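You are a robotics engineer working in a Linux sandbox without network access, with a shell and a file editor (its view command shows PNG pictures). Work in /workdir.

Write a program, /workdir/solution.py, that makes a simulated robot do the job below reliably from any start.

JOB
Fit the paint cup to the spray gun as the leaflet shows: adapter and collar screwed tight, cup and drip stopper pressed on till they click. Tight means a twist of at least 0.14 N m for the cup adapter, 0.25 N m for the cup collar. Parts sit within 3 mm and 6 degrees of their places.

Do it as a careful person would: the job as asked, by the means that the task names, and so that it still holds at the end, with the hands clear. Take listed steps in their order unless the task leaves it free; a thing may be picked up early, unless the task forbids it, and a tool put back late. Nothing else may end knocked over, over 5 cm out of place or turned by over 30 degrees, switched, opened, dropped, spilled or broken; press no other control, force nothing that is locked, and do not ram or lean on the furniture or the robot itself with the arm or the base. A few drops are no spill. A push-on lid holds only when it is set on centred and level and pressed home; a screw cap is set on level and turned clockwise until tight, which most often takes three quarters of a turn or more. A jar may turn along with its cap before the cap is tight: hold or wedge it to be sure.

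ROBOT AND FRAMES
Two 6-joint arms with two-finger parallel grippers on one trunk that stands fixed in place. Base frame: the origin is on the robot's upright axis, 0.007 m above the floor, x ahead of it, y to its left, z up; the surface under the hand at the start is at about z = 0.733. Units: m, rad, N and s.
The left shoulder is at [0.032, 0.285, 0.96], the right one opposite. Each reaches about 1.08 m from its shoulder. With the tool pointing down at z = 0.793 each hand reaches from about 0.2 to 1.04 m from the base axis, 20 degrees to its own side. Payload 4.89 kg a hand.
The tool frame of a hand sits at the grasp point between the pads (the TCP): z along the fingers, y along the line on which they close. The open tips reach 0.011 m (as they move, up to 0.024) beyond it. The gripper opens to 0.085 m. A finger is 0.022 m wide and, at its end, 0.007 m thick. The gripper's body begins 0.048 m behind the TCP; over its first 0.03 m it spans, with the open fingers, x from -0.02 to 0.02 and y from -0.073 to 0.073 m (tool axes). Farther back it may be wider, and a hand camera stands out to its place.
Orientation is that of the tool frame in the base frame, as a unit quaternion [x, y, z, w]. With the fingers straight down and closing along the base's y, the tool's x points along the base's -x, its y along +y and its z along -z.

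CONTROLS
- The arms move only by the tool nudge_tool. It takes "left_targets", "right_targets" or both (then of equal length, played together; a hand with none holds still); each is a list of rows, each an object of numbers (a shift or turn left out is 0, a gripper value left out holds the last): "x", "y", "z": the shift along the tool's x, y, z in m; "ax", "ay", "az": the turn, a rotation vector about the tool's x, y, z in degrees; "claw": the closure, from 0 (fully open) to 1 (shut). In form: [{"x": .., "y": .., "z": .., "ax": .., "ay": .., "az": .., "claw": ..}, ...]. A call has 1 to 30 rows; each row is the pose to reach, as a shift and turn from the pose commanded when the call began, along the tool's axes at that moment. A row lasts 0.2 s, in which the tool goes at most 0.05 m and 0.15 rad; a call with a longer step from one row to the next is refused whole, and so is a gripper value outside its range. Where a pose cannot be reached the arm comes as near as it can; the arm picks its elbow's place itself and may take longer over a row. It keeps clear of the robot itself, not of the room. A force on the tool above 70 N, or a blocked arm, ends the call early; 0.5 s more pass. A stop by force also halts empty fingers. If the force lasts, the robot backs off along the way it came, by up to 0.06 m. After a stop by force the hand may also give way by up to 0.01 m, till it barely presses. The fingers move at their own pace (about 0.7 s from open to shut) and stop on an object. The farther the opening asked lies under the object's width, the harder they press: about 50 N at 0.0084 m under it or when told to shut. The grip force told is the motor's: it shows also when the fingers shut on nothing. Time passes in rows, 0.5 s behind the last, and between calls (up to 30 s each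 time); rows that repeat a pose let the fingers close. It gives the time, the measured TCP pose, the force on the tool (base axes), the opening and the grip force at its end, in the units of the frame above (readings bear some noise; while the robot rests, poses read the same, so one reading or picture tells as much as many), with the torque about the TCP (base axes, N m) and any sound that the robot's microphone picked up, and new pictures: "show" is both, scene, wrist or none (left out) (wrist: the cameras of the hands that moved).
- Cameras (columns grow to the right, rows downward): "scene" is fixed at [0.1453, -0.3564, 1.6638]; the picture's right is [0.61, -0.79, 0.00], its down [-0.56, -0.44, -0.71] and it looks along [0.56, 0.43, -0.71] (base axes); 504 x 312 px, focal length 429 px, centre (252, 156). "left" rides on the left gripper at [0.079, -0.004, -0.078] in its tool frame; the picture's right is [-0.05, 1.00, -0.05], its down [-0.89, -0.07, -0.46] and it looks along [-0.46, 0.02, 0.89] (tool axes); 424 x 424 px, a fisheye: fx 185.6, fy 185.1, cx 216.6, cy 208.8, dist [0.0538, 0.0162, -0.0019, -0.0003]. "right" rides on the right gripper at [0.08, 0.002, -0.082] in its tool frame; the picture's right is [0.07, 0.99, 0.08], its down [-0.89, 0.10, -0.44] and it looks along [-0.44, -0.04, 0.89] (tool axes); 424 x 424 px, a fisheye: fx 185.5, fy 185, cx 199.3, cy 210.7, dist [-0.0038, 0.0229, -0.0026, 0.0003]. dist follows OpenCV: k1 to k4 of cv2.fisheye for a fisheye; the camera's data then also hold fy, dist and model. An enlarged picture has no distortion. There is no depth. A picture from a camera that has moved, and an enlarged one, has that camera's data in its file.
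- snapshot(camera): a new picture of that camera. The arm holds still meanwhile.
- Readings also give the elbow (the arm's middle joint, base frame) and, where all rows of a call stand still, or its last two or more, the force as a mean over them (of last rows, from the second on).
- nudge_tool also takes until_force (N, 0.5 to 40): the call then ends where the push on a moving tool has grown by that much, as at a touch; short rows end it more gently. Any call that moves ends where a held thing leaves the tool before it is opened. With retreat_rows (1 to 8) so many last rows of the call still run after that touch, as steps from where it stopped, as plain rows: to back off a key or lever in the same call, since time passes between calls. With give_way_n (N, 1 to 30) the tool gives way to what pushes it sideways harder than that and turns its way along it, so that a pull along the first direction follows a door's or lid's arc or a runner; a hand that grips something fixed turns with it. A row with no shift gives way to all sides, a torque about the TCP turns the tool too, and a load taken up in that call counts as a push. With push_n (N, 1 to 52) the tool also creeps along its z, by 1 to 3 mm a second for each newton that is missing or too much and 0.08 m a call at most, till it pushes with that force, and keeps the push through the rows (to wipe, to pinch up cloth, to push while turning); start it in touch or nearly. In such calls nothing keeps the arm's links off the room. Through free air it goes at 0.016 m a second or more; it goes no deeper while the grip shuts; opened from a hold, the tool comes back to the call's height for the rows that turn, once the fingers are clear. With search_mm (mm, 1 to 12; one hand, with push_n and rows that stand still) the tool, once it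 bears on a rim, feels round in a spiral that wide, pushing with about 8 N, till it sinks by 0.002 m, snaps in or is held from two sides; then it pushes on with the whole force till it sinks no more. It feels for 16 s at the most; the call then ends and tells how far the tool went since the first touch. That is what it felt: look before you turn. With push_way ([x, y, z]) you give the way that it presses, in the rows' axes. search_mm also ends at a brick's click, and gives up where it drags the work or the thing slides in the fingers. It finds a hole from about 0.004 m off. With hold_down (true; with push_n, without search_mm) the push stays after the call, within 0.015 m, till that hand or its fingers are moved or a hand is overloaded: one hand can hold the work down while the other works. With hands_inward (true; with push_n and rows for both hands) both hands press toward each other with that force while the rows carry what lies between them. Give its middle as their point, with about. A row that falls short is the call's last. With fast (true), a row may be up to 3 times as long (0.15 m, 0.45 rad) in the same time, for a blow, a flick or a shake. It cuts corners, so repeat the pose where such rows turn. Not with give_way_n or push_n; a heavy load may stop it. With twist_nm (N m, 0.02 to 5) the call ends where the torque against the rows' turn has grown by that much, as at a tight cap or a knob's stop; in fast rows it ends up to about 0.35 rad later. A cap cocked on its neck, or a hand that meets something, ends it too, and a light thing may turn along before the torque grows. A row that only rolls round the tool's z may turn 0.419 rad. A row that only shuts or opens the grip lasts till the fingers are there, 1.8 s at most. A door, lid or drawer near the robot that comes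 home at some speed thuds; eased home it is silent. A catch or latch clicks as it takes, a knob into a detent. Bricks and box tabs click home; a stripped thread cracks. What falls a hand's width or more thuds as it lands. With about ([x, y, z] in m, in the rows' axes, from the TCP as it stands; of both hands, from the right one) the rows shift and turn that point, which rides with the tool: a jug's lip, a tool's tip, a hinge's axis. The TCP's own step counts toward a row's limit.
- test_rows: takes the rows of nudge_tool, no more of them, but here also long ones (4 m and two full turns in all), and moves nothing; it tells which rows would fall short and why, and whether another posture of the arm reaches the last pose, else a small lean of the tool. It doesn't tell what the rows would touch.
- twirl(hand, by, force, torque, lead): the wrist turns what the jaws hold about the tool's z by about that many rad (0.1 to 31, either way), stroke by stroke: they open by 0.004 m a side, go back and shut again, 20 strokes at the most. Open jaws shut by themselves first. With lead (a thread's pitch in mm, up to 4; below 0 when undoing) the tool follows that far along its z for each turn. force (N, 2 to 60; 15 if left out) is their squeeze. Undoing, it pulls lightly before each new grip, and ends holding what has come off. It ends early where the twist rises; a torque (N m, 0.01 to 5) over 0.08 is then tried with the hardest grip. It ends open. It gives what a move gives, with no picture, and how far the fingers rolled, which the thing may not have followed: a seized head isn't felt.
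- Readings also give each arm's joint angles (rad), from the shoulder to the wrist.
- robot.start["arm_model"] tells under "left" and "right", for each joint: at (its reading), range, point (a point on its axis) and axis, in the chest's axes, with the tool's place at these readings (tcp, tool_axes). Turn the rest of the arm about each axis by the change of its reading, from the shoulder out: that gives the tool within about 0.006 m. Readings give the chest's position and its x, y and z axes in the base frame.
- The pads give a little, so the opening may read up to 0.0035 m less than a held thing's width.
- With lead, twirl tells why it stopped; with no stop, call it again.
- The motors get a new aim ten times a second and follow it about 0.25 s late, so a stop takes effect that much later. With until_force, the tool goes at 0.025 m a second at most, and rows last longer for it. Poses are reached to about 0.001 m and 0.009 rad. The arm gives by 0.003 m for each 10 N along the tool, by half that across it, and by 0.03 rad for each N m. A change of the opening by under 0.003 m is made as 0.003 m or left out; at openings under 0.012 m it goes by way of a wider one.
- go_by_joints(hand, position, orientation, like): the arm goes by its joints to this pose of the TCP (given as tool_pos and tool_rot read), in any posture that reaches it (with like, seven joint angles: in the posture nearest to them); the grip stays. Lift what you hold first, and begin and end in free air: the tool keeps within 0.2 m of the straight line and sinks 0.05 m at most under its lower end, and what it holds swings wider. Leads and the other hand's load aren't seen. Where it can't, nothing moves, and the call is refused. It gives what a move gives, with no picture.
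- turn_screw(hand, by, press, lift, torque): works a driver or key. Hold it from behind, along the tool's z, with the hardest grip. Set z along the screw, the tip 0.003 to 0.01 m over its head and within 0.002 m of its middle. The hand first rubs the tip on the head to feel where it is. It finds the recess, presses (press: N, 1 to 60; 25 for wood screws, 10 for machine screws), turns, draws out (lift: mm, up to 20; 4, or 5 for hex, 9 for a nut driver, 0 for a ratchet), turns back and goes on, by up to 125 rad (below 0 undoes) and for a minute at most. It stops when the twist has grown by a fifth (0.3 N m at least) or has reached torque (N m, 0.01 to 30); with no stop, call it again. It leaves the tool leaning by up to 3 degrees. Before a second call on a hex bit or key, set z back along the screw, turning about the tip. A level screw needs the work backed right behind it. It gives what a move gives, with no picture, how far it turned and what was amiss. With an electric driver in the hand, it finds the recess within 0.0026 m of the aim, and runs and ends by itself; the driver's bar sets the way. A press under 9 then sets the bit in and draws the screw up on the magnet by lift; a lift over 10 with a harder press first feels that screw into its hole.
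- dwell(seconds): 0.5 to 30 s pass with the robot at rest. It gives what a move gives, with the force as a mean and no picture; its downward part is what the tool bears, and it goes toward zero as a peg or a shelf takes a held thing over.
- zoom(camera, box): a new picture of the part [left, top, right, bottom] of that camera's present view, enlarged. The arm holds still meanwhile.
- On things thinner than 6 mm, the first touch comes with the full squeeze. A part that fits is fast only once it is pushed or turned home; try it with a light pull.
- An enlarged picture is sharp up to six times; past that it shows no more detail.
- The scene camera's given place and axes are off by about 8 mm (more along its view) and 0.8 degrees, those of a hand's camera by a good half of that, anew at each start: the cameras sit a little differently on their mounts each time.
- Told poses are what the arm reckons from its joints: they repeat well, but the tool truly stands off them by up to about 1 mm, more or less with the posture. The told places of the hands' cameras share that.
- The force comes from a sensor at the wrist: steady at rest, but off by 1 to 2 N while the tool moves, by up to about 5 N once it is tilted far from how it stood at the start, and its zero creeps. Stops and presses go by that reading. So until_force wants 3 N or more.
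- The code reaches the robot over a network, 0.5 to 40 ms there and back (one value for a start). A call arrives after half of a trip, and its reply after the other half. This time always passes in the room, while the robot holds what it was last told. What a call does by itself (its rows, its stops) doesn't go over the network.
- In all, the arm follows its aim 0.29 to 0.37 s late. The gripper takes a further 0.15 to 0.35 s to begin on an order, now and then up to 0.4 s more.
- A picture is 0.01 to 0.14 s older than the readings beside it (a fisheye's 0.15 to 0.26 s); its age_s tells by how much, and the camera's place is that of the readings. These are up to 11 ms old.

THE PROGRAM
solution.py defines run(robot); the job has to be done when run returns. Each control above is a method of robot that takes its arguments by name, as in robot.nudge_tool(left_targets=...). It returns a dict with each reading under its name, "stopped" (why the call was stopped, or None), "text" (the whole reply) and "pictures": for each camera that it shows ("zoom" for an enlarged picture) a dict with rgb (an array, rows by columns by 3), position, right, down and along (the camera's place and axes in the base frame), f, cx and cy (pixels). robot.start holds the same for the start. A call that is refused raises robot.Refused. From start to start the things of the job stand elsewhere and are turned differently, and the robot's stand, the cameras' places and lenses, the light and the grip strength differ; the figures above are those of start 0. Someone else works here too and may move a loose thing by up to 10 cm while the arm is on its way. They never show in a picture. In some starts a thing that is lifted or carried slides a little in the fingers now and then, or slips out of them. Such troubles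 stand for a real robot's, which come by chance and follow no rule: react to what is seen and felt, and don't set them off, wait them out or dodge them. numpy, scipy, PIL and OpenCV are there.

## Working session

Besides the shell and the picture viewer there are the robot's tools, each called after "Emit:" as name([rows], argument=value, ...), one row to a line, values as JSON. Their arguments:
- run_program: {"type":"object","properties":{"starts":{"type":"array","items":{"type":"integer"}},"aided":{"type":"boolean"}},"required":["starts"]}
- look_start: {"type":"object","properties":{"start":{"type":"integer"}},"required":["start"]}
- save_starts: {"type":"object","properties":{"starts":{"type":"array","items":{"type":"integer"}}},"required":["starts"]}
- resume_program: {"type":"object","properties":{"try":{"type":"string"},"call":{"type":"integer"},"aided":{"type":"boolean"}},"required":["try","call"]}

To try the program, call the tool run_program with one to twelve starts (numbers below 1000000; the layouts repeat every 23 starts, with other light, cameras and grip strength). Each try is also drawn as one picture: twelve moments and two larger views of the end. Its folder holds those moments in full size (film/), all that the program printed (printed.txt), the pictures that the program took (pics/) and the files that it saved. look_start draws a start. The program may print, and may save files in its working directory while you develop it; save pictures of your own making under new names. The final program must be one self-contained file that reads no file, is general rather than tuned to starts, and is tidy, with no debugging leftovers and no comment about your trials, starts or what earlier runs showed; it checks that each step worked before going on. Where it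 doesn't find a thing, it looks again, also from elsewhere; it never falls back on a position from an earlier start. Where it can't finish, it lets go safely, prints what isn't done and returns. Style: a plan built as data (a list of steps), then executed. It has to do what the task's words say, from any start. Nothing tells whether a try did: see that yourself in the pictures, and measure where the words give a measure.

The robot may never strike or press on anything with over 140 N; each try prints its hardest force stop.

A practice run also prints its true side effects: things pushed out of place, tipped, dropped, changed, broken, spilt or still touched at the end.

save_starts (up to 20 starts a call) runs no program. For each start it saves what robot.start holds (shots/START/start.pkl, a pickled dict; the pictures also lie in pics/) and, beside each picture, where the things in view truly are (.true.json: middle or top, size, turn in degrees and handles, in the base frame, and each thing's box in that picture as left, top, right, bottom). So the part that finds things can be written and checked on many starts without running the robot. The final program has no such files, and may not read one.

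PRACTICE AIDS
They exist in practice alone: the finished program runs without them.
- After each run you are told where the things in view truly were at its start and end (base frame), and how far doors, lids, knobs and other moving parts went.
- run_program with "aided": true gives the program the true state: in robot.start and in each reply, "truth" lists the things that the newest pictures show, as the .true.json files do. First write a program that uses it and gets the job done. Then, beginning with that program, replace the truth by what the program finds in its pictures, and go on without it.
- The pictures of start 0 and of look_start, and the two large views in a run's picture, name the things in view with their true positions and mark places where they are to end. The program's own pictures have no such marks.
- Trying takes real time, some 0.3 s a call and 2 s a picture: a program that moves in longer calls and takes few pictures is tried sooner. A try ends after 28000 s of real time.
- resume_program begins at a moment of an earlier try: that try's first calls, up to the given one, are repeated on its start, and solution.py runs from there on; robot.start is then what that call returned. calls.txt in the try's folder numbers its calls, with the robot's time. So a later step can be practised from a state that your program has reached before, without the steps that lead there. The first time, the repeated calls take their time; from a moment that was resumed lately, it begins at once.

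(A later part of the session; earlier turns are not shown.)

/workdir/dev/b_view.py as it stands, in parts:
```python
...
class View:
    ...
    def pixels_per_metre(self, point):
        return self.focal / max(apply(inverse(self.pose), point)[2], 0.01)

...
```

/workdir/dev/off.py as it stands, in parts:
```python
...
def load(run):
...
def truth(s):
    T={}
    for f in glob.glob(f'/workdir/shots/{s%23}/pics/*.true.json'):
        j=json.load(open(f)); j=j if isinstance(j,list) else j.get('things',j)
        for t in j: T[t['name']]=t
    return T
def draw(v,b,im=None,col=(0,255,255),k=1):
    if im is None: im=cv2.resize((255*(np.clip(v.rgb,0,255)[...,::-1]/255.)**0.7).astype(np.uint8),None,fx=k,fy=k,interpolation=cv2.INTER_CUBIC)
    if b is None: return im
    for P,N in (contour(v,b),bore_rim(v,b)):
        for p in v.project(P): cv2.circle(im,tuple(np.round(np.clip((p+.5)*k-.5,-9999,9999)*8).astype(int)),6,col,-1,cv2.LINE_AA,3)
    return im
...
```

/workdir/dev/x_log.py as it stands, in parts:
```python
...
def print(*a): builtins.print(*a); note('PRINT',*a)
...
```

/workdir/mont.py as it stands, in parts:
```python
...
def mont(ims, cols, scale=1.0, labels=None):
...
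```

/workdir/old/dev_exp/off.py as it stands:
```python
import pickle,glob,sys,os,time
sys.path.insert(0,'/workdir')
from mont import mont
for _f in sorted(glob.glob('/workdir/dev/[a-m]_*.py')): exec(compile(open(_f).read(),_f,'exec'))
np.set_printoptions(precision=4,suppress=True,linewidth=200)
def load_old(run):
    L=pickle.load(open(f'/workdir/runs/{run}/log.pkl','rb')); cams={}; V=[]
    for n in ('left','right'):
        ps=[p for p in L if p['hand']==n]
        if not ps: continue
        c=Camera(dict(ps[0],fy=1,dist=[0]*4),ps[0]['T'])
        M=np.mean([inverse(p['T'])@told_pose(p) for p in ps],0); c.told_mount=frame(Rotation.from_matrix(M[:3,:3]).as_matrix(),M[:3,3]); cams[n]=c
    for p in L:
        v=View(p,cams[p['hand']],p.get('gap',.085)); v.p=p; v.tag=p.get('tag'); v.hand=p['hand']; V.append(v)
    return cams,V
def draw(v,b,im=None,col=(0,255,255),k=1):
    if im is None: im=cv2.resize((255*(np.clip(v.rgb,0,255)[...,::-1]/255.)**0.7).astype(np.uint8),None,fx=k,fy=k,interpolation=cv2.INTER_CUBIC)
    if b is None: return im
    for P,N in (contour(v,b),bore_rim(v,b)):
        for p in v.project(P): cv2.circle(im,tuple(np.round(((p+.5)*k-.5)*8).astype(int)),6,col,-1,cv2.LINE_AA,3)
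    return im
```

```bash
cd /workdir && cat dev/c_parts.py
```

```text
# ---------------------------------------------------------------- the parts, and fitting them to pictures

@dataclass(frozen=True, eq=False)
class Shape:
    """A turned part at nominal size, in mm, with heights from the end that goes on first."""
    name: str
    colour: str
    outline: tuple  # (radius, height) from foot to top
    bore: float = 0.0  # radius of the hole in the top
    foot_bore: float = 0.0

    @property
    def radius(self):
        return max(r for r, _ in self.outline)

    @property
    def height(self):
        return self.outline[-1][1]


STRAINER = Shape("inlet strainer", "yellow", ((3.1, 0), (4.1, 1.3), (4.1, 10.8), (5.4, 10.8), (5.4, 29), (4.1, 30.5)))
ADAPTER = Shape("cup adapter", "steel", ((10.8, 0), (11.4, 0.8), (11.4, 14.7), (9, 15), (9, 24.8), (7.5, 26.5)), 5.7, 7.5)
CUP = Shape("paint cup", "white", ((12.6, 0), (12.6, 10.4), (24.2, 24), (24.2, 64), (24.4, 65), (24.4, 75.1)))
SIEVE = Shape("cup sieve", "green", ((17, 0), (22.3, 13.8), (24.3, 13.8), (24.3, 22.4)), 21.3)
LID = Shape("cup lid", "white", ((19, 0), (20.9, 1.7), (20.9, 7.9), (24.2, 7.9), (24.2, 9.9), (18.4, 9.9),
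                                 (18.4, 19.5), (15, 22.3), (7.4, 22.3), (7.4, 29.6)), 3.7)
COLLAR = Shape("cup collar", "black", ((28.2, 0), (28.2, 22), (27.4, 24.3)), 19.5)
STOPPER = Shape("drip stopper", "red", ((2.4, 0), (3.5, 1.1), (3.5, 7.2), (7.5, 7.2), (7.5, 16.3), (5.4, 18.9)))
INLET = Shape("gun inlet", "steel", ((7, 0), (7, 10), (6, 11)), 4.6)
PARTS = (STRAINER, ADAPTER, CUP, SIEVE, LID, COLLAR, STOPPER)


@dataclass(frozen=True, eq=False)
class Body:
    """A shape in its place."""
    shape: Shape
    foot: np.ndarray
    axis: np.ndarray
    size: float

    def at(self, height):
        return self.foot + self.axis * height * self.size * MM

    @property
    def middle(self):
        return self.at(self.shape.height / 2)

    @property
    def top(self):
        return self.at(self.shape.height)

    @property
    def extent(self):
        return math.hypot(self.shape.radius, self.shape.height / 2) * self.size * MM

    def moved(self, pose):
        return Body(self.shape, apply(pose, self.foot), pose[:3, :3] @ self.axis, self.size)

    def spokes(self, count):
        turns = np.linspace(0, 2 * math.pi, count, endpoint=False)
        return np.column_stack([np.cos(turns), np.sin(turns)]) @ axis_frame(self.foot, self.axis)[:3, :2].T

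    def rings(self, count, outline=None):
        spokes = self.spokes(count) * self.size * MM
        return np.array([self.at(height) + radius * spokes for radius, height in outline or self.shape.outline])

    def surface(self, step=4):
        """Points all over the body, about `step` mm apart."""
        corners = np.array([(0, 0), *self.shape.outline, (0, self.shape.height)])
        outline = [p for a, b in zip(corners, corners[1:]) for p in np.linspace(a, b, 2 + int(norm(b - a) / step))[1:]]
        return np.concatenate([self.rings(1 + int(2 * math.pi * p[0] / step), [p])[0] for p in outline])

    def silhouette(self, view):
        mask = np.zeros(view.rgb.shape[:2], np.uint8)
        rings = view.project(self.rings(40))
        for a, b in zip(rings, rings[1:]):
            fill_hull(mask, np.r_[a, b], 1)
        return mask


def shade(view, colour):
    """A picture that is high where the colour is."""
    red, green, blue = np.moveaxis(view.rgb, -1, 0)
    grey = (red + green + blue) / 3
    return {"yellow": np.minimum(red, green) - blue, "red": red - green, "green": green - (red + blue) / 2,
            "white": grey, "black": -grey, "steel": grey}[colour]


def contour(view, body):
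    """Points of the body that make its outline in a view, with their outward normals in the picture."""
    points, tangents = [], []
    for radius, height in body.shape.outline:
        spokes = body.spokes(int(np.clip(6 * radius, 32, 90)))
        points.append(body.at(height) + radius * body.size * MM * spokes)
        tangents.append(np.cross(body.axis, spokes))
    place = axis_frame(body.foot, body.axis)
    eye = apply(inverse(place), view.eye) / (body.size * MM)
    for (r0, h0), (r1, h1) in zip(body.shape.outline, body.shape.outline[1:]):
        cos = (r0 + (r1 - r0) * (eye[2] - h0) / max(h1 - h0, 0.01)) / norm(eye[:2])
        if h1 - h0 < 3 or abs(cos) >= 1:
            continue
        for sign in (-1, 1):
            spoke = level(math.atan2(eye[1], eye[0]) + sign * math.acos(cos))
            a, b = apply(place, np.array([r0 * spoke + h0 * UP, r1 * spoke + h1 * UP]) * body.size * MM)
            points.append(np.linspace(a, b, int(min(h1 - h0, 20)) + 2)[1:-1])
            tangents.append(np.tile(unit(b - a), (len(points[-1]), 1)))
    points, tangents = np.concatenate(points), np.concatenate(tangents)
    pixels, normals = view.project(points), image_normals(view, points, tangents)
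    mask = body.silhouette(view).astype(np.float32)
    fall = sample(mask, [pixels - 2 * normals])[0] - sample(mask, [pixels + 2 * normals])[0]
    keep = abs(fall) > 0.8
    return points[keep], (normals * np.sign(fall)[:, None])[keep]


def bore_rim(view, body):
    """Points on the rim of the hole that faces the camera, with outward normals in the picture."""
    facing = unit(view.eye - body.middle) @ body.axis
    radius, centre = (body.shape.bore, body.top) if facing > 0 else (body.shape.foot_bore, body.foot)
    spokes = body.spokes(60 if radius and abs(facing) > 0.35 else 0)
    points = centre + radius * body.size * MM * spokes
    normals = image_normals(view, points, np.cross(body.axis, spokes))
    return points, normals * np.sign(((view.project(points) - view.project(centre)) * normals).sum(1))[:, None]


def match_edges(view, body, reach):
    """The body's visible edge points with their normals, the nearest edges in the picture, and a weight each."""
    image, unhidden = shade(view, body.shape.colour), view.unhidden()
    reach = float(np.clip(reach * view.pixels_per_metre(body.middle), 2.5, 60))
    matches = []
    for (points, normals), is_bore in ((contour(view, body), False), (bore_rim(view, body), True)):
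        pixels = view.project(points)
        seen = (pixels.min(1) > 6) & (pixels.max(1) < len(image) - 7)
        seen[seen] = unhidden[pixels[seen, 1].astype(int), pixels[seen, 0].astype(int)] > 0
        if not seen.any():
            continue
        points, normals, pixels = points[seen], normals[seen], pixels[seen]
        offsets, fall = find_edges(-view.rgb.mean(-1) if is_bore else image, pixels, normals, reach)
        if body.shape.colour == "steel" and not is_bore:  # bare metal is lighter here and darker there
            other, rise = find_edges(-image, pixels, normals, reach)
            offsets, fall = np.where(rise > fall, other, offsets), np.maximum(rise, fall)
        weights = np.clip((fall - 2) / max(0.5 * np.percentile(fall, 75), 4), 0, 1)
        matches.append((points, normals, pixels + offsets[:, None] * normals, weights))
    return [np.concatenate(column) for column in zip(*matches)]


def freedoms(shifts=(), turns=(), growth=0.0):
    """The ways a fit may change a body, each scaled to its likely amount."""
    rows = [np.r_[s, 0, 0, 0, 0] for s in shifts] + [np.r_[0, 0, 0, t, 0] for t in turns]
    return np.array(rows + [np.r_[np.zeros(6), growth]])


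def fit(body, views, free, reaches, pivot=None):
    """Pull the body's edges onto those in the views. Gives the body and the share of its edges that agree."""
    first, values = body, np.zeros(len(free))
    pivot = body.foot if pivot is None else pivot

    def carry(change, points):
        return pivot + change[:3] + (1 + change[6]) * (points - pivot) @ rotation(change[3:6]).T

    support = 0.0
    for reach in reaches:
        change = values @ free
        matches = [(view, *match) for view in views if (match := match_edges(view, body, reach))]
        if not matches:
            return body, 0.0
        home = [pivot + (m[1] - pivot - change[:3]) @ rotation(change[3:6]) / (1 + change[6]) for m in matches]
        scale = np.concatenate([np.full(len(m[1]), m[0].pixels_per_metre(body.middle)) for m in matches])
        weights = np.concatenate([m[4] for m in matches])

        def misses(trial):
            return np.concatenate([((view.project(carry(trial @ free, points)) - pixels) * normals).sum(1)
                                   for (view, _, normals, pixels, _), points in zip(matches, home)])

        for spread in (1.0, 0.5, 0.3, 0.2):
            miss = misses(values)
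            slopes = np.column_stack([(misses(values + 1e-3 * e) - miss) / 1e-3 for e in np.eye(len(free))])
            width = np.maximum(spread * reach * scale, 0.8)
            trust = weights / (1 + (miss / width) ** 2) ** 2 / (3 * width) ** 2
            values = values - np.linalg.solve(slopes.T @ (slopes * trust[:, None]) + np.eye(len(free)),
                                              slopes.T @ (trust * miss) + values)
        change = values @ free
        body = Body(first.shape, carry(change, first.foot), rotation(change[3:6]) @ first.axis,
                    first.size * (1 + change[6]))
        agree = (abs(misses(values)) < np.maximum(1.2, 0.3 * MM * scale)) & (weights > 0.25)
        support = agree.sum() / max(len(agree), 30)
    return body, support
```

```bash
cd /workdir && cat dev/d_hand.py dev/e_room.py tmp/collect.py dev/x_log.py dev/off.py
```

```text
# ---------------------------------------------------------------- the hands

OPEN = 0.0853
OPENINGS = ((0.0, 0.0127, 0.0343, 0.0591, OPEN), (1.0, 0.85, 0.6, 0.3, 0.0))  # gaps, and the closures that give them


@functools.lru_cache
def hand_balls(gap):
    """Balls (x, y, z, radius) that cover the gripper and its camera, in the tool frame."""
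    tip, face = tip_reach(gap) / MM, gap / 2 / MM
    finger = [(x, face + 4, tip - back, 4) for x in (-7, 0, 7) for back in (4, 11)]
    finger += [(x, face + 7, tip - back, 7) for x in (-4, 4) for back in (18, 27, 36)]
    finger += [(0, face + 12, tip - 45, 13), (0, face + 24, tip - 50, 12), (0, face / 2 + 44, tip / 2 - 67, 12)]
    finger += [(x, y, z, 10) for x in (-10, 10) for y, z in ((face * 0.7 + 9, tip * 0.7 - 54), (face * 0.4 + 11, -57))]
    finger += [(0, 63, -84, 13), (0, 22, -76, 23), (-42, 20, -99, 24)]
    middle = [(0, 0, -68, 21), (81, 0, -98, 25), (55, 0, -113, 14)] + [(0, 0, z, 41) for z in (-115, -143, -172, -200)]
    return np.r_[finger, np.array(finger) * [1, -1, 1, 1], middle] * MM


def apart(a, b):
    """The least distance between two sets of balls."""
    return (cdist(a[:, :3], b[:, :3]) - a[:, 3:] - b[:, 3]).min()


class Hand:
    """One arm with its gripper and camera."""

    def __init__(self, robot, name):
        self.robot, self.name, self.reply = robot, name, robot.start
        self.arm = Arm(robot.start, name)
        self.camera = Camera(robot.start["pictures"][name], self.pose)
        self.aim = self.pose  # the pose last commanded, from which the rows of a call count
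        self.load = None  # the body that it holds, in the tool frame

    def reading(self, name):
        return np.array(self.reply[f"{self.name}_{name}"])

    @property
    def pose(self):
        return frame(Rotation.from_quat(self.reading("tool_rot")).as_matrix(), self.reading("tool_pos"))

    @property
    def joints(self):
        return np.delete(self.reading("joint angles"), 2)

    @property
    def gap(self):
        return float(self.reading("finger_gap"))

    def heard(self, *sounds):
        return any(sound in line for line in self.reply["text"].splitlines() if "heard" in line for sound in sounds)

    def play(self, poses, gap=None, **options):
        """One call through the poses. Tells whether one of the stops asked for ended it."""
        back, rows = inverse(self.aim), []
        for pose in poses:
            step = back @ pose
            values = (*step[:3, 3], *np.degrees(turn_between(np.eye(4), step)))
            rows.append({key: round(float(v), 6) for key, v in zip(("x", "y", "z", "ax", "ay", "az"), values)})
            if gap is not None:
                rows[-1]["claw"] = float(np.interp(gap, *OPENINGS))
        self.reply = self.robot.nudge_tool(**{f"{self.name}_targets": rows}, **options)
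        note_reply(self)  #DBG
        stopped = self.reply["stopped"]
        if "out of reach" in self.reply["text"] or (stopped and "asked" not in stopped):
            self.aim = self.pose
            raise Setback(f"the {self.name} hand did not get there ({stopped or 'out of reach'})")
        if not stopped:
            self.aim = poses[-1]
        elif "until_force" in options:
            way = unit((poses[-1] - self.aim)[:3, 3])
            self.aim = shifted(self.aim, way * (way @ (self.pose - self.aim)[:3, 3]))
        else:
            self.aim = self.pose
        return bool(stopped)

    def follow(self, poses, gap=None):
        """Move through free air. There the tool stands at its aim, to within the arm's smallest step."""
        for first in range(0, len(poses), 27):
            chunk = poses[first:first + 27]
            self.play(straight(self.aim, chunk[0], 0.048, 0.14) + chunk[1:], gap)
            miss, twist = (self.pose - self.aim)[:3, 3], turn_between(self.aim, self.pose)
            self.aim = shifted(self.aim @ frame(rotation(twist - twist.clip(-0.005, 0.005))),
                               miss - miss.clip(-0.4 * MM, 0.4 * MM))

    def move(self, pose, step=0.02, gap=None):
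        self.follow(straight(self.aim, pose, step), gap)

    def feel(self, shift, force, step=0.005):
        """Shift the tool until it touches something. Tells whether it did."""
        poses = straight(self.aim, shifted(self.aim, shift), max(step, norm(shift) / 29))
        return self.play(poses, until_force=force)

    def set_gap(self, gap):
        self.play([self.aim] * 2, gap)

    def rest(self):
        self.reply = self.robot.dwell(seconds=0.5)

    def look(self, point, radius):
        box = self.camera.box(apply(inverse(self.pose), point), radius)
        return View(self.robot.zoom(camera=self.name, box=box)["pictures"]["zoom"], self.camera, self.gap)

    def aimed(self, point, axes, distance):
        """The pose with these axes that has the point before the camera, clear of the fingers."""
        sight = distance * unit([-0.25, 0, 1])
        return frame(axes, point - axes @ (self.camera.mount[:3, 3] + sight))

    def sweep(self, a, b):
        """The tool's poses, a row apart, as the joints turn evenly from a to b."""
        coarse = [self.arm.chain(q)[0] for q in np.linspace(a, b, 9)]
        pace = max(max(norm(p[:3, 3] - q[:3, 3]) / 0.04, norm(turn_between(p, q)) / 0.125)
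                   for p, q in zip(coarse, coarse[1:]))
        return [self.arm.chain(q)[0] for q in np.linspace(a, b, math.ceil(8 * pace) + 1)[1:]]

    def balls(self, q, gap):
        """Balls (x, y, z, radius) that cover the hand and the arm; the forearm's come last."""
        tool, (elbow, first, second, wrist) = self.arm.chain(q)
        own = hand_balls(round(gap, 3))
        centres = [wrist, second, (wrist + second) / 2, (first + second) / 2, elbow + second - first,
                   *np.linspace(elbow, first, 7)]
        radii = [0.068, 0.068, 0.045, 0.045, 0.08, 0.075, 0.06, 0.05, 0.05, 0.05, 0.05, 0.06]
        return np.c_[np.r_[apply(tool, own[:, :3]), centres], np.r_[own[:, 3], radii]]


class Space:
    """The room left to one hand by the bench, the things on it and the other arm."""

    def __init__(self, hand, other_balls, bench, points):
        self.hand, self.other_balls, self.bench, self.things = hand, other_balls, bench, cKDTree(points)

    def clearance(self, q, gap, load=None):
        """How near the arm comes to anything. Finger tips may skim the bench."""
        balls = self.hand.balls(q, gap)
        if (balls[:, 2] - 1.2 * balls[:, 3]).min() < self.bench or apart(balls[:-12], balls[-7:]) < 0.01:
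            return -1.0
        if load:
            balls = np.r_[balls, [(*apply(self.hand.arm.chain(q)[0], load.middle), load.extent)]]
        near = self.things.query(balls[:, :3], distance_upper_bound=0.12)[0] - balls[:, 3]
        return min(near.min(), apart(balls, self.other_balls))

    def room_for(self, poses, gap):
        """The least clearance along poses that follow one another; negative if the arm cannot go that way."""
        joints = []
        for pose in poses:
            q = self.hand.arm.joints(pose)
            if q is None or (joints and abs(q - joints[-1]).max() > 1):
                return -1.0
            joints.append(q)
        return min(self.clearance(q, gap) for q in joints)

    def route(self, goal, gap):
        """Joint angles by which the arm gets to a goal, keeping further off everything as it leaves its ends."""
        hand, start = self.hand, self.hand.joints

        def leeway(q):
            tool = hand.arm.chain(q)[0]
            return min(self.clearance(q, gap, hand.load), tool[2, 3] - self.bench - 0.05)

        def is_free(a, b):
            steps = np.linspace(a, b, 2 + int(norm((b - a) * [1, 1, 0.7, 0.4, 0.3, 0.12]) / 0.02))
            return all(leeway(q) >= min(0.025, *(room - 0.004 + 0.03 * norm(q - end) for end, room in ends))
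                       for stride in (5, 1) for q in steps[stride // 2::stride])

        def detours():
            yield []
            for lift in (0.08, 0.16, 0.3, 0.5):
                for up in np.array([[0, -lift, 0, -lift, 0, 0], [0, -2 * lift, 2 * lift, 0, 0, 0]]):
                    yield from ([start + up], [goal + up], [start + up, goal + up])
            for _ in range(150):
                change = np.random.normal([0, -0.3, 0.1, -0.1, 0, 0], 0.25, (2, 6))
                yield [start + change[0], goal + change[1]]

        ends = [(q, leeway(q)) for q in (start, goal)]
        for stops in detours():
            way = [start, *stops, goal]
            if all(hand.arm.slack(q) >= 0 for q in stops) and all(is_free(a, b) for a, b in zip(way, way[1:])):
                return way
        raise Setback(f"no free way for the {hand.name} arm")

    def travel(self, pose, gap=None):
        hand, goal = self.hand, self.hand.arm.joints(pose)
        if goal is None:
            raise Setback(f"a pose is beyond the {hand.name} arm's reach")
        way = self.route(goal, max(hand.gap, gap or 0))
        hand.follow([row for a, b in zip(way, way[1:]) for row in hand.sweep(a, b)] + [pose] * 2, gap)

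class Job:
    def __init__(self, robot):
        self.hands = [Hand(robot, name) for name in ("left", "right")]
        self.bench = 0.738
        self.middle = np.mean([hand.pose[1, 3] for hand in self.hands])
        grid = plane_grid(np.array([0.9, self.middle, self.bench]), (0.4, 0.8), 0.02).reshape(-1, 3)
        self.clutter = grid + UP * np.interp(grid[:, :1], (0.95, 1.05), (0.15, 0.27))
    def other(self, hand): return self.hands[hand is self.hands[0]]
    def space(self, hand):
        other = self.other(hand)
        return Space(hand, other.balls(other.joints, other.gap), self.bench, self.clutter)
    def park(self, hand):
        self.space(hand).travel(frame(attitude(math.pi, 0), hand.arm.base + [0.36, 0.13 * hand.arm.side, 0.16]))
    def face(self, hand, point, heading, lean, distance):
        space = self.space(hand)
        for more in range(8):
            axes = attitude(hand.arm.bearing(point) + heading * DEG, (lean + math.copysign(6 * more, math.cos(heading * DEG))) * DEG)
            pose = hand.aimed(point, axes, distance * (1 + 0.07 * more))
            if space.room_for([pose], OPEN) > 0.025:
                space.travel(pose, OPEN); note('face',hand.name,heading,lean,more)
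                return True
        note('cannot face',hand.name,point,heading,lean)
        return False
def run(robot):
    job = Job(robot)
    for hand in job.hands:
        job.park(job.other(hand))
        side = hand.arm.side
        spot = np.array([0.74, job.middle + side * 0.15, job.bench])
        views, pads = [], []
        for heading, lean in ((40, 35), (100, -15), (180, 0), (180, -25), (260, -15), (320, 35)):
            if job.face(hand, spot, heading, lean, 0.35):
                views.append(hand.look(spot, 0.11))
                pads.append(hand.look(apply(hand.pose, [0, 0, 0.005]), OPEN / 2 + 0.012))
        pads[0].rgb = np.median([view.rgb for view in pads], axis=0)
        try: job.bench = calibrate(hand.camera, views, pads[:1], spot)
        except Setback as e: note(e)
        def survey():
          for across in (0.03, 0.22, 0.42):
            point = np.array([0.79, job.middle + side * across, job.bench])
            if job.face(hand, point, 320, 22, 0.44):
                for x in (-0.1, 0.1): hand.look(point + [x, 0, 0], 0.21)
        survey()


# ---------------------------------------------------------------- development only
import pickle, builtins, sys, time, traceback
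np.set_printoptions(precision=4,suppress=True,linewidth=200)
_out=open('log.txt','w'); _pics=open('views.pkl','wb'); _T=[0,0,0]
def _fmt(a):
    if isinstance(a,Body): return f'<{a.shape.name.split()[1]} {(a.foot*1000).round(1)} ax {a.axis.round(3)} x{a.size:.3f}>'
    if isinstance(a,(float,np.floating)): return f'{a:.4g}'
    if isinstance(a,(list,tuple)): return '['+', '.join(_fmt(x) for x in a)+']'
    return str(a)
def note(*a): builtins.print(f'{_T[0]:6.1f} c{_T[2]} v{_T[1]-1}',*[_fmt(x) for x in a],file=_out,flush=True)
def print(*a): builtins.print(*a); note('PRINT',*a)
def note_reply(h):
    _T[0]=h.reply['time']
    for l in h.reply['text'].split('\n'):
        if not l.startswith(('time','left_','right_','chest')) and 'asked' not in l and 'allow a turn' not in l: note('  !',l[:230])
def keep(**d): pickle.dump(d,_pics); _pics.flush()
def _plain(b): return None if b is None else (b.shape.name,b.foot,b.axis,b.size)
_view_init=View.__init__
def _logged(self,picture,camera,gap):
    _view_init(self,picture,camera,gap); f=sys._getframe(1); h=f.f_locals.get('self')
    tag=[x.name for x in traceback.extract_stack()[:-2] if not x.name.startswith('<')][-1]
    self.number=_T[1]; _T[1]+=1
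    keep(kind='view',picture=dict(picture),hand=h.name,gap=gap,tag=tag,point=f.f_locals.get('point'),camera=dict(camera.__dict__),load=_plain(h.load),time=_T[0])
View.__init__=_logged
_fit=fit
def fit(body,views,*a,**k):
    r=_fit(body,views,*a,**k); keep(kind='fit',views=[v.number for v in views],before=_plain(body),after=_plain(r[0]),support=r[1]); return r
class _Counted:
    def __init__(s,r): s.r=r; s.start=r.start; s.Refused=r.Refused
    def __getattr__(s,n):
        def call(**k): r=getattr(s.r,n)(**k); _T[2]+=1; return r
        return call
_run=run
def run(robot):
    t=time.process_time()
    try: _run(_Counted(robot))
    finally: note('cpu',time.process_time()-t)
import pickle,glob,sys,os,time,json
sys.path.insert(0,'/workdir')
from mont import mont
VERB=[False]
def note(*a):
    if VERB[0]: print(*[_fmt(x) for x in a])
def note_reply(h): pass
for _f in sorted(glob.glob('/workdir/dev/[a-m]_*.py')): exec(compile(open(_f).read(),_f,'exec'))
np.set_printoptions(precision=4,suppress=True,linewidth=200)
def _fmt(a):
    if isinstance(a,Body): return f'<{a.shape.name.split()[1]} {(a.foot*1000).round(1)} ax {a.axis.round(3)} x{a.size:.3f}>'
    if isinstance(a,(float,np.floating)): return f'{a:.4g}'
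    if isinstance(a,(list,tuple)): return '['+', '.join(_fmt(x) for x in a)+']'
    return str(a)
SH={s.name:s for s in PARTS+(INLET,)}
def unplain(b): return None if b is None else Body(SH[b[0]],*b[1:])
def load(run):
    f=open(f'/workdir/runs/{run}/views.pkl','rb'); V=[]; F=[]; cams={}
    while True:
        try: d=pickle.load(f)
        except Exception: break
        if d['kind']=='view':
            c=cams.setdefault(d['hand'],Camera.__new__(Camera)); c.__dict__.update(d['camera'])
            v=View(d['picture'],c,d['gap']); v.tag=d['tag']; v.hand=d['hand']; v.point=d['point']; v.load=unplain(d['load']); v.number=len(V); v.time=d['time']; V.append(v)
        else: F.append(d)
    return cams,V,F
def truth(s):
    T={}
    for f in glob.glob(f'/workdir/shots/{s%23}/pics/*.true.json'):
        j=json.load(open(f)); j=j if isinstance(j,list) else j.get('things',j)
        for t in j: T[t['name']]=t
    return T
def draw(v,b,im=None,col=(0,255,255),k=1):
    if im is None: im=cv2.resize((255*(np.clip(v.rgb,0,255)[...,::-1]/255.)**0.7).astype(np.uint8),None,fx=k,fy=k,interpolation=cv2.INTER_CUBIC)
    if b is None: return im
    for P,N in (contour(v,b),bore_rim(v,b)):
        for p in v.project(P): cv2.circle(im,tuple(np.round(np.clip((p+.5)*k-.5,-9999,9999)*8).astype(int)),6,col,-1,cv2.LINE_AA,3)
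    return im
def true_bodies(s,z):
    T=truth(s); B={}; k=SIZES.get(s%23,1)
    for sh in PARTS:
        if sh.name not in T: continue
        t=T[sh.name]; c=np.array(t['centre'])
        if t['tilt']<45: B[sh]=Body(sh,np.r_[c[:2],z],UP,k)
        else:
            ax=level(t['yaw']*DEG); B[sh]=Body(sh,np.r_[c[:2],z+sh.radius*k*MM]-ax*sh.height*k*MM/2,ax,k)
    return B
SIZES={s:max(truth(s)['paint cup']['size'])/.0751 for s in range(19) if 'paint cup' in truth(s)}
def bench_of(run): return np.mean([float(l.split(' z ')[1].split()[0]) for l in open(f'/workdir/runs/{run}/log.txt') if ' cal ' in l][1::2])
```

```bash
cd /workdir && cat mont.py tmp/t.py tmp/guns.py && ls runs | tail -15 && cat runs/024_start1/log.txt | head -50 && python -c "
exec(open('dev/off.py').read())
for k,v in truth(1).items(): print(k,{a:b for a,b in v.items() if a not in ('name','box')})
"
```

```text
import sys, cv2, numpy as np
def mont(ims, cols, scale=1.0, labels=None):
    ims=[cv2.resize(i,None,fx=scale,fy=scale,interpolation=cv2.INTER_CUBIC if scale>1 else cv2.INTER_AREA) for i in ims]
    h=max(i.shape[0] for i in ims); w=max(i.shape[1] for i in ims)
    rows=(len(ims)+cols-1)//cols
    M=np.zeros((rows*h,cols*w,3),np.uint8)
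    for k,i in enumerate(ims):
        if i.ndim==2: i=cv2.cvtColor(i,cv2.COLOR_GRAY2BGR)
        r,c=divmod(k,cols); M[r*h:r*h+i.shape[0],c*w:c*w+i.shape[1]]=i
        if labels: cv2.putText(M,str(labels[k]),(c*w+3,r*h+12),0,0.42,(0,255,255),1,cv2.LINE_AA)
    return M
if __name__=="__main__":
    out,cols,scale=sys.argv[1],int(sys.argv[2]),float(sys.argv[3])
    fs=sys.argv[4:]
    cv2.imwrite(out,mont([cv2.imread(f) for f in fs],cols,scale,[f.replace('runs/','').replace('pics/','').replace('.png','') for f in fs]))
exec(open('dev/off.py').read())
R={sh:[] for sh in PARTS}
for s in (1,2,3,4,5,6,8,9,10,12,14,16):
    cams,V,F=load(f'024_start{s}'); z=bench_of(f'024_start{s}'); B=true_bodies(s,z)
    for h in cams:
        C=[v for v in V if v.hand==h and v.tag=='run'][::2]; med=np.array([np.median(v.rgb.reshape(-1,3),0) for v in C]); ref=np.median(med,0)
        S=[v for v in V if v.hand==h and v.tag=='survey']
        if h=='left' and s<7: print(s,ref.round(),(med/ref)[:,1].round(2),np.array([np.median(v.rgb[...,1])/ref[1] for v in S]).round(2))
        for v in S:
            for sh,b in B.items():
                m=grow(b.silhouette(v),-1)
                if m.sum()>20: R[sh].append(np.r_[np.median(v.rgb[m],0)/ref,np.percentile((v.rgb[m]/ref).mean(-1),[5,25,95])])
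for sh in PARTS: print(sh.name,*np.percentile(R[sh],[10,50,90],axis=0).round(2))
exec(open('dev/off.py').read())
import json
def rays(p,px):
    px=np.array(px,float).reshape(-1,1,2)
    if 'dist' in p:
        K=np.array([[p['f'],0,p['cx']-.5],[0,p['fy'],p['cy']-.5],[0,0,1]]); u=cv2.fisheye.undistortPoints(px,K,np.array(p['dist'],float))[:,0]
    else: u=(px[:,0]-[p['cx']-.5,p['cy']-.5])/p['f']
    return unit(np.c_[u,np.ones(len(u))]@told_pose(p)[:3,:3].T)
OUT={}
for s in range(20):
    st=pickle.load(open(f'shots/{s}/start.pkl','rb')); T={}
    for f in glob.glob(f'shots/{s}/pics/*.true.json'):
        j=json.load(open(f)); j=j if isinstance(j,list) else j.get('things',j)
        for t in j: T[t['name']]=t
    z=np.median([t['foot_top_z'][0] for t in T.values()]) if T else .74
    k=T['paint cup']['size'][0]/.075 if 'paint cup' in T else 1
    res=[]
    for n in ('left','right','scene'):
        p=st['pictures'][n]; im=p['rgb'].astype(float); m=(im[...,2]-np.maximum(im[...,0],im[...,1])>25)&(im[...,2]>1.7*im[...,1])
        c,lab,stt,cen=cv2.connectedComponentsWithStats(cv2.dilate(m.astype(np.uint8),np.ones((3,3))))
        P=[]
        for i in range(1,c):
            r=rays(p,cen[i])[0]; e=np.array(p['position']); q=e+r*(z+.1-e[2])/r[2]; q2=e+r*(z+.127-e[2])/r[2]
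            if .7<q[0]<1.0 and abs(q[1])<.6 and stt[i,4]>20: P.append(q)
        if len(P): res.append((n,max(P,key=lambda q:q[1])+[.002,-.026,.031]))
    g=np.median([r[1] for r in res],0); OUT[s]=(g,z,T)
    print(s,g.round(3),'dL %.3f dR %.3f'%(norm(g[:2]-[.06,.42]),norm(g[:2]-[.06,-.42])),[(n[0],(q-g)[:2].round(3).tolist()) for n,q in res])
pickle.dump(OUT,open('tmp/layouts.pkl','wb'))
a=Arm(st,'left'); print(a.upper,a.fore,a.offset,a.link,a.tool)
021_start0
022_start0
023_start0
024_start1
024_start10
024_start12
024_start14
024_start16
024_start2
024_start3
024_start4
024_start5
024_start6
024_start8
024_start9
   2.3 c1 v-1   ! right joints allow a turn about the tool's z of: [3.665, -2.269]
   8.4 c2 v-1   ! left joints allow a turn about the tool's z of: [0.524, -5.411]
   8.4 c2 v-1 face left 40 35 0
  12.0 c5 v1   ! left joints allow a turn about the tool's z of: [1.222, -4.712]
  12.0 c5 v1 face left 100 -15 0
  15.6 c8 v3   ! left joints allow a turn about the tool's z of: [2.793, -3.142]
  15.6 c8 v3 face left 180 0 0
  17.8 c11 v5   ! left joints allow a turn about the tool's z of: [2.793, -3.142]
  17.8 c11 v5 face left 180 -25 0
  21.4 c14 v7   ! left joints allow a turn about the tool's z of: [4.363, -1.571]
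  21.4 c14 v7 face left 260 -15 0
  25.0 c17 v9   ! left joints allow a turn about the tool's z of: [4.887, -1.047]
  25.0 c17 v9 face left 320 35 0
  25.0 c19 v11    pad score 0.5706 0.9531
  25.0 c19 v11    pads [ 0.02 -0.16  0.04] [-5.9   2.36  1.17] 0.09622
  25.0 c19 v11    cal 40 32 [39 33 38 36 39 35] med 0.443 [ 0.05  0.01 -0.05] [-6.31  2.46  1.24] z 0.7437 0.00035 0.05284
  25.0 c19 v11    cal 37 32 [35 32 36 35 36 34] med 0.4 [ 0.04  0.02 -0.05] [-6.32  2.45  1.25] z 0.7439 0.00032 0.05306
  28.6 c20 v11   ! left joints allow a turn about the tool's z of: [5.061, -0.873]
  28.6 c20 v11 face left 320 22 0
  30.8 c23 v13   ! left joints allow a turn about the tool's z of: [5.061, -0.873]
  30.8 c23 v13 face left 320 22 0
  33.0 c26 v15   ! left joints allow a turn about the tool's z of: [5.061, -0.873]
  33.0 c26 v15 face left 320 22 0
  38.0 c29 v17   ! left joints allow a turn about the tool's z of: [2.269, -3.665]
  42.9 c30 v17   ! right joints allow a turn about the tool's z of: [1.047, -4.887]
  42.9 c30 v17 face right 40 35 0
  46.5 c33 v19   ! right joints allow a turn about the tool's z of: [1.571, -4.363]
  46.5 c33 v19 face right 100 -15 0
  50.1 c36 v21   ! right joints allow a turn about the tool's z of: [3.142, -2.793]
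  50.1 c36 v21 face right 180 0 0
  52.1 c39 v23   ! right joints allow a turn about the tool's z of: [3.316, -2.793]
  52.1 c39 v23 face right 180 -25 0
  55.7 c42 v25   ! right joints allow a turn about the tool's z of: [4.712, -1.222]
  55.7 c42 v25 face right 260 -15 0
  59.3 c45 v27   ! right joints allow a turn about the tool's z of: [5.411, -0.524]
  59.3 c45 v27 face right 320 35 0
  59.3 c47 v29    pad score 0.5906 1
  59.3 c47 v29    pads [-0.27  0.17 -0.02] [ 3.66 -3.55  1.18] 0.08156
  59.3 c47 v29    cal 102 94 [94 96 98 99 99 93] med 0.336 [-0.19  0.11  0.03] [ 3.84 -3.42  1.1 ] z 0.7432 0.00046 0.07249
  59.3 c47 v29    cal 99 93 [91 96 95 94 96 91] med 0.338 [-0.19  0.11  0.03] [ 3.83 -3.42  1.1 ] z 0.7431 0.00052 0.0735
  62.7 c48 v29   ! right joints allow a turn about the tool's z of: [5.411, -0.524]
  62.7 c48 v29 face right 320 22 0
  64.9 c51 v31   ! right joints allow a turn about the tool's z of: [5.411, -0.524]
  64.9 c51 v31 face right 320 22 0
  67.1 c54 v33   ! right joints allow a turn about the tool's z of: [5.411, -0.524]
  67.1 c54 v33 face right 320 22 0
  67.1 c56 v35 cpu 3.008
inlet strainer {'centre': [0.973, -0.29, 0.759], 'size': [0.011, 0.011, 0.031], 'yaw': -49.0, 'tilt': 0, 'foot_top_z': [0.743, 0.775]}
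cup sieve {'centre': [0.801, -0.394, 0.755], 'size': [0.049, 0.049, 0.023], 'yaw': 116.0, 'tilt': 0, 'foot_top_z': [0.743, 0.767]}
cup lid {'centre': [0.976, 0.078, 0.759], 'size': [0.049, 0.049, 0.03], 'yaw': 65.0, 'tilt': 0, 'foot_top_z': [0.743, 0.774]}
cup adapter {'centre': [0.664, -0.359, 0.757], 'size': [0.023, 0.023, 0.027], 'yaw': 55.0, 'tilt': 0, 'foot_top_z': [0.743, 0.771]}
paint cup {'centre': [0.884, -0.309, 0.768], 'size': [0.05, 0.05, 0.077], 'yaw': 50.0, 'tilt': 90, 'foot_top_z': [0.743, 0.793]}
cup collar {'centre': [0.599, -0.43, 0.756], 'size': [0.057, 0.057, 0.025], 'yaw': -104.0, 'tilt': 0, 'foot_top_z': [0.743, 0.769]}
drip stopper {'centre': [0.725, -0.182, 0.751], 'size': [0.015, 0.015, 0.019], 'yaw': -61.0, 'tilt': 90, 'foot_top_z': [0.743, 0.758]}
```

View /workdir/start0/pics/000_scene.png

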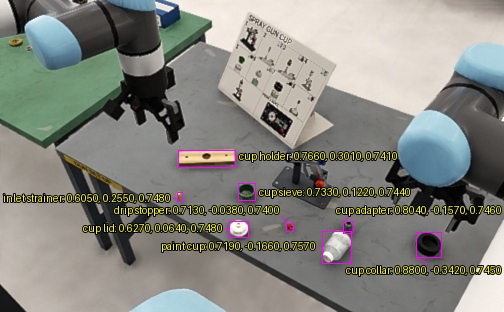

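```bash
cd /workdir && cat > tmp/t.py <<'E'
exec(open('dev/off.py').read())
cams,V,F=load('024_start6')
S=[v for v in V if v.tag=='survey']
print([v.rgb.shape for v in S],[round(v.pixels_per_metre(v.point)) for v in S])
cv2.imwrite('tmp/a.png',mont([draw(v,None) for v in S],4,0.9))
E
python tmp/t.py
```

```text
[(424, 424, 3), (424, 424, 3), (424, 424, 3), (424, 424, 3), (424, 424, 3), (424, 424, 3), (424, 424, 3), (424, 424, 3), (424, 424, 3), (424, 424, 3), (424, 424, 3), (424, 424, 3)] [908, 886, 917, 883, 926, 876, 936, 873, 924, 869, 914, 863]
```

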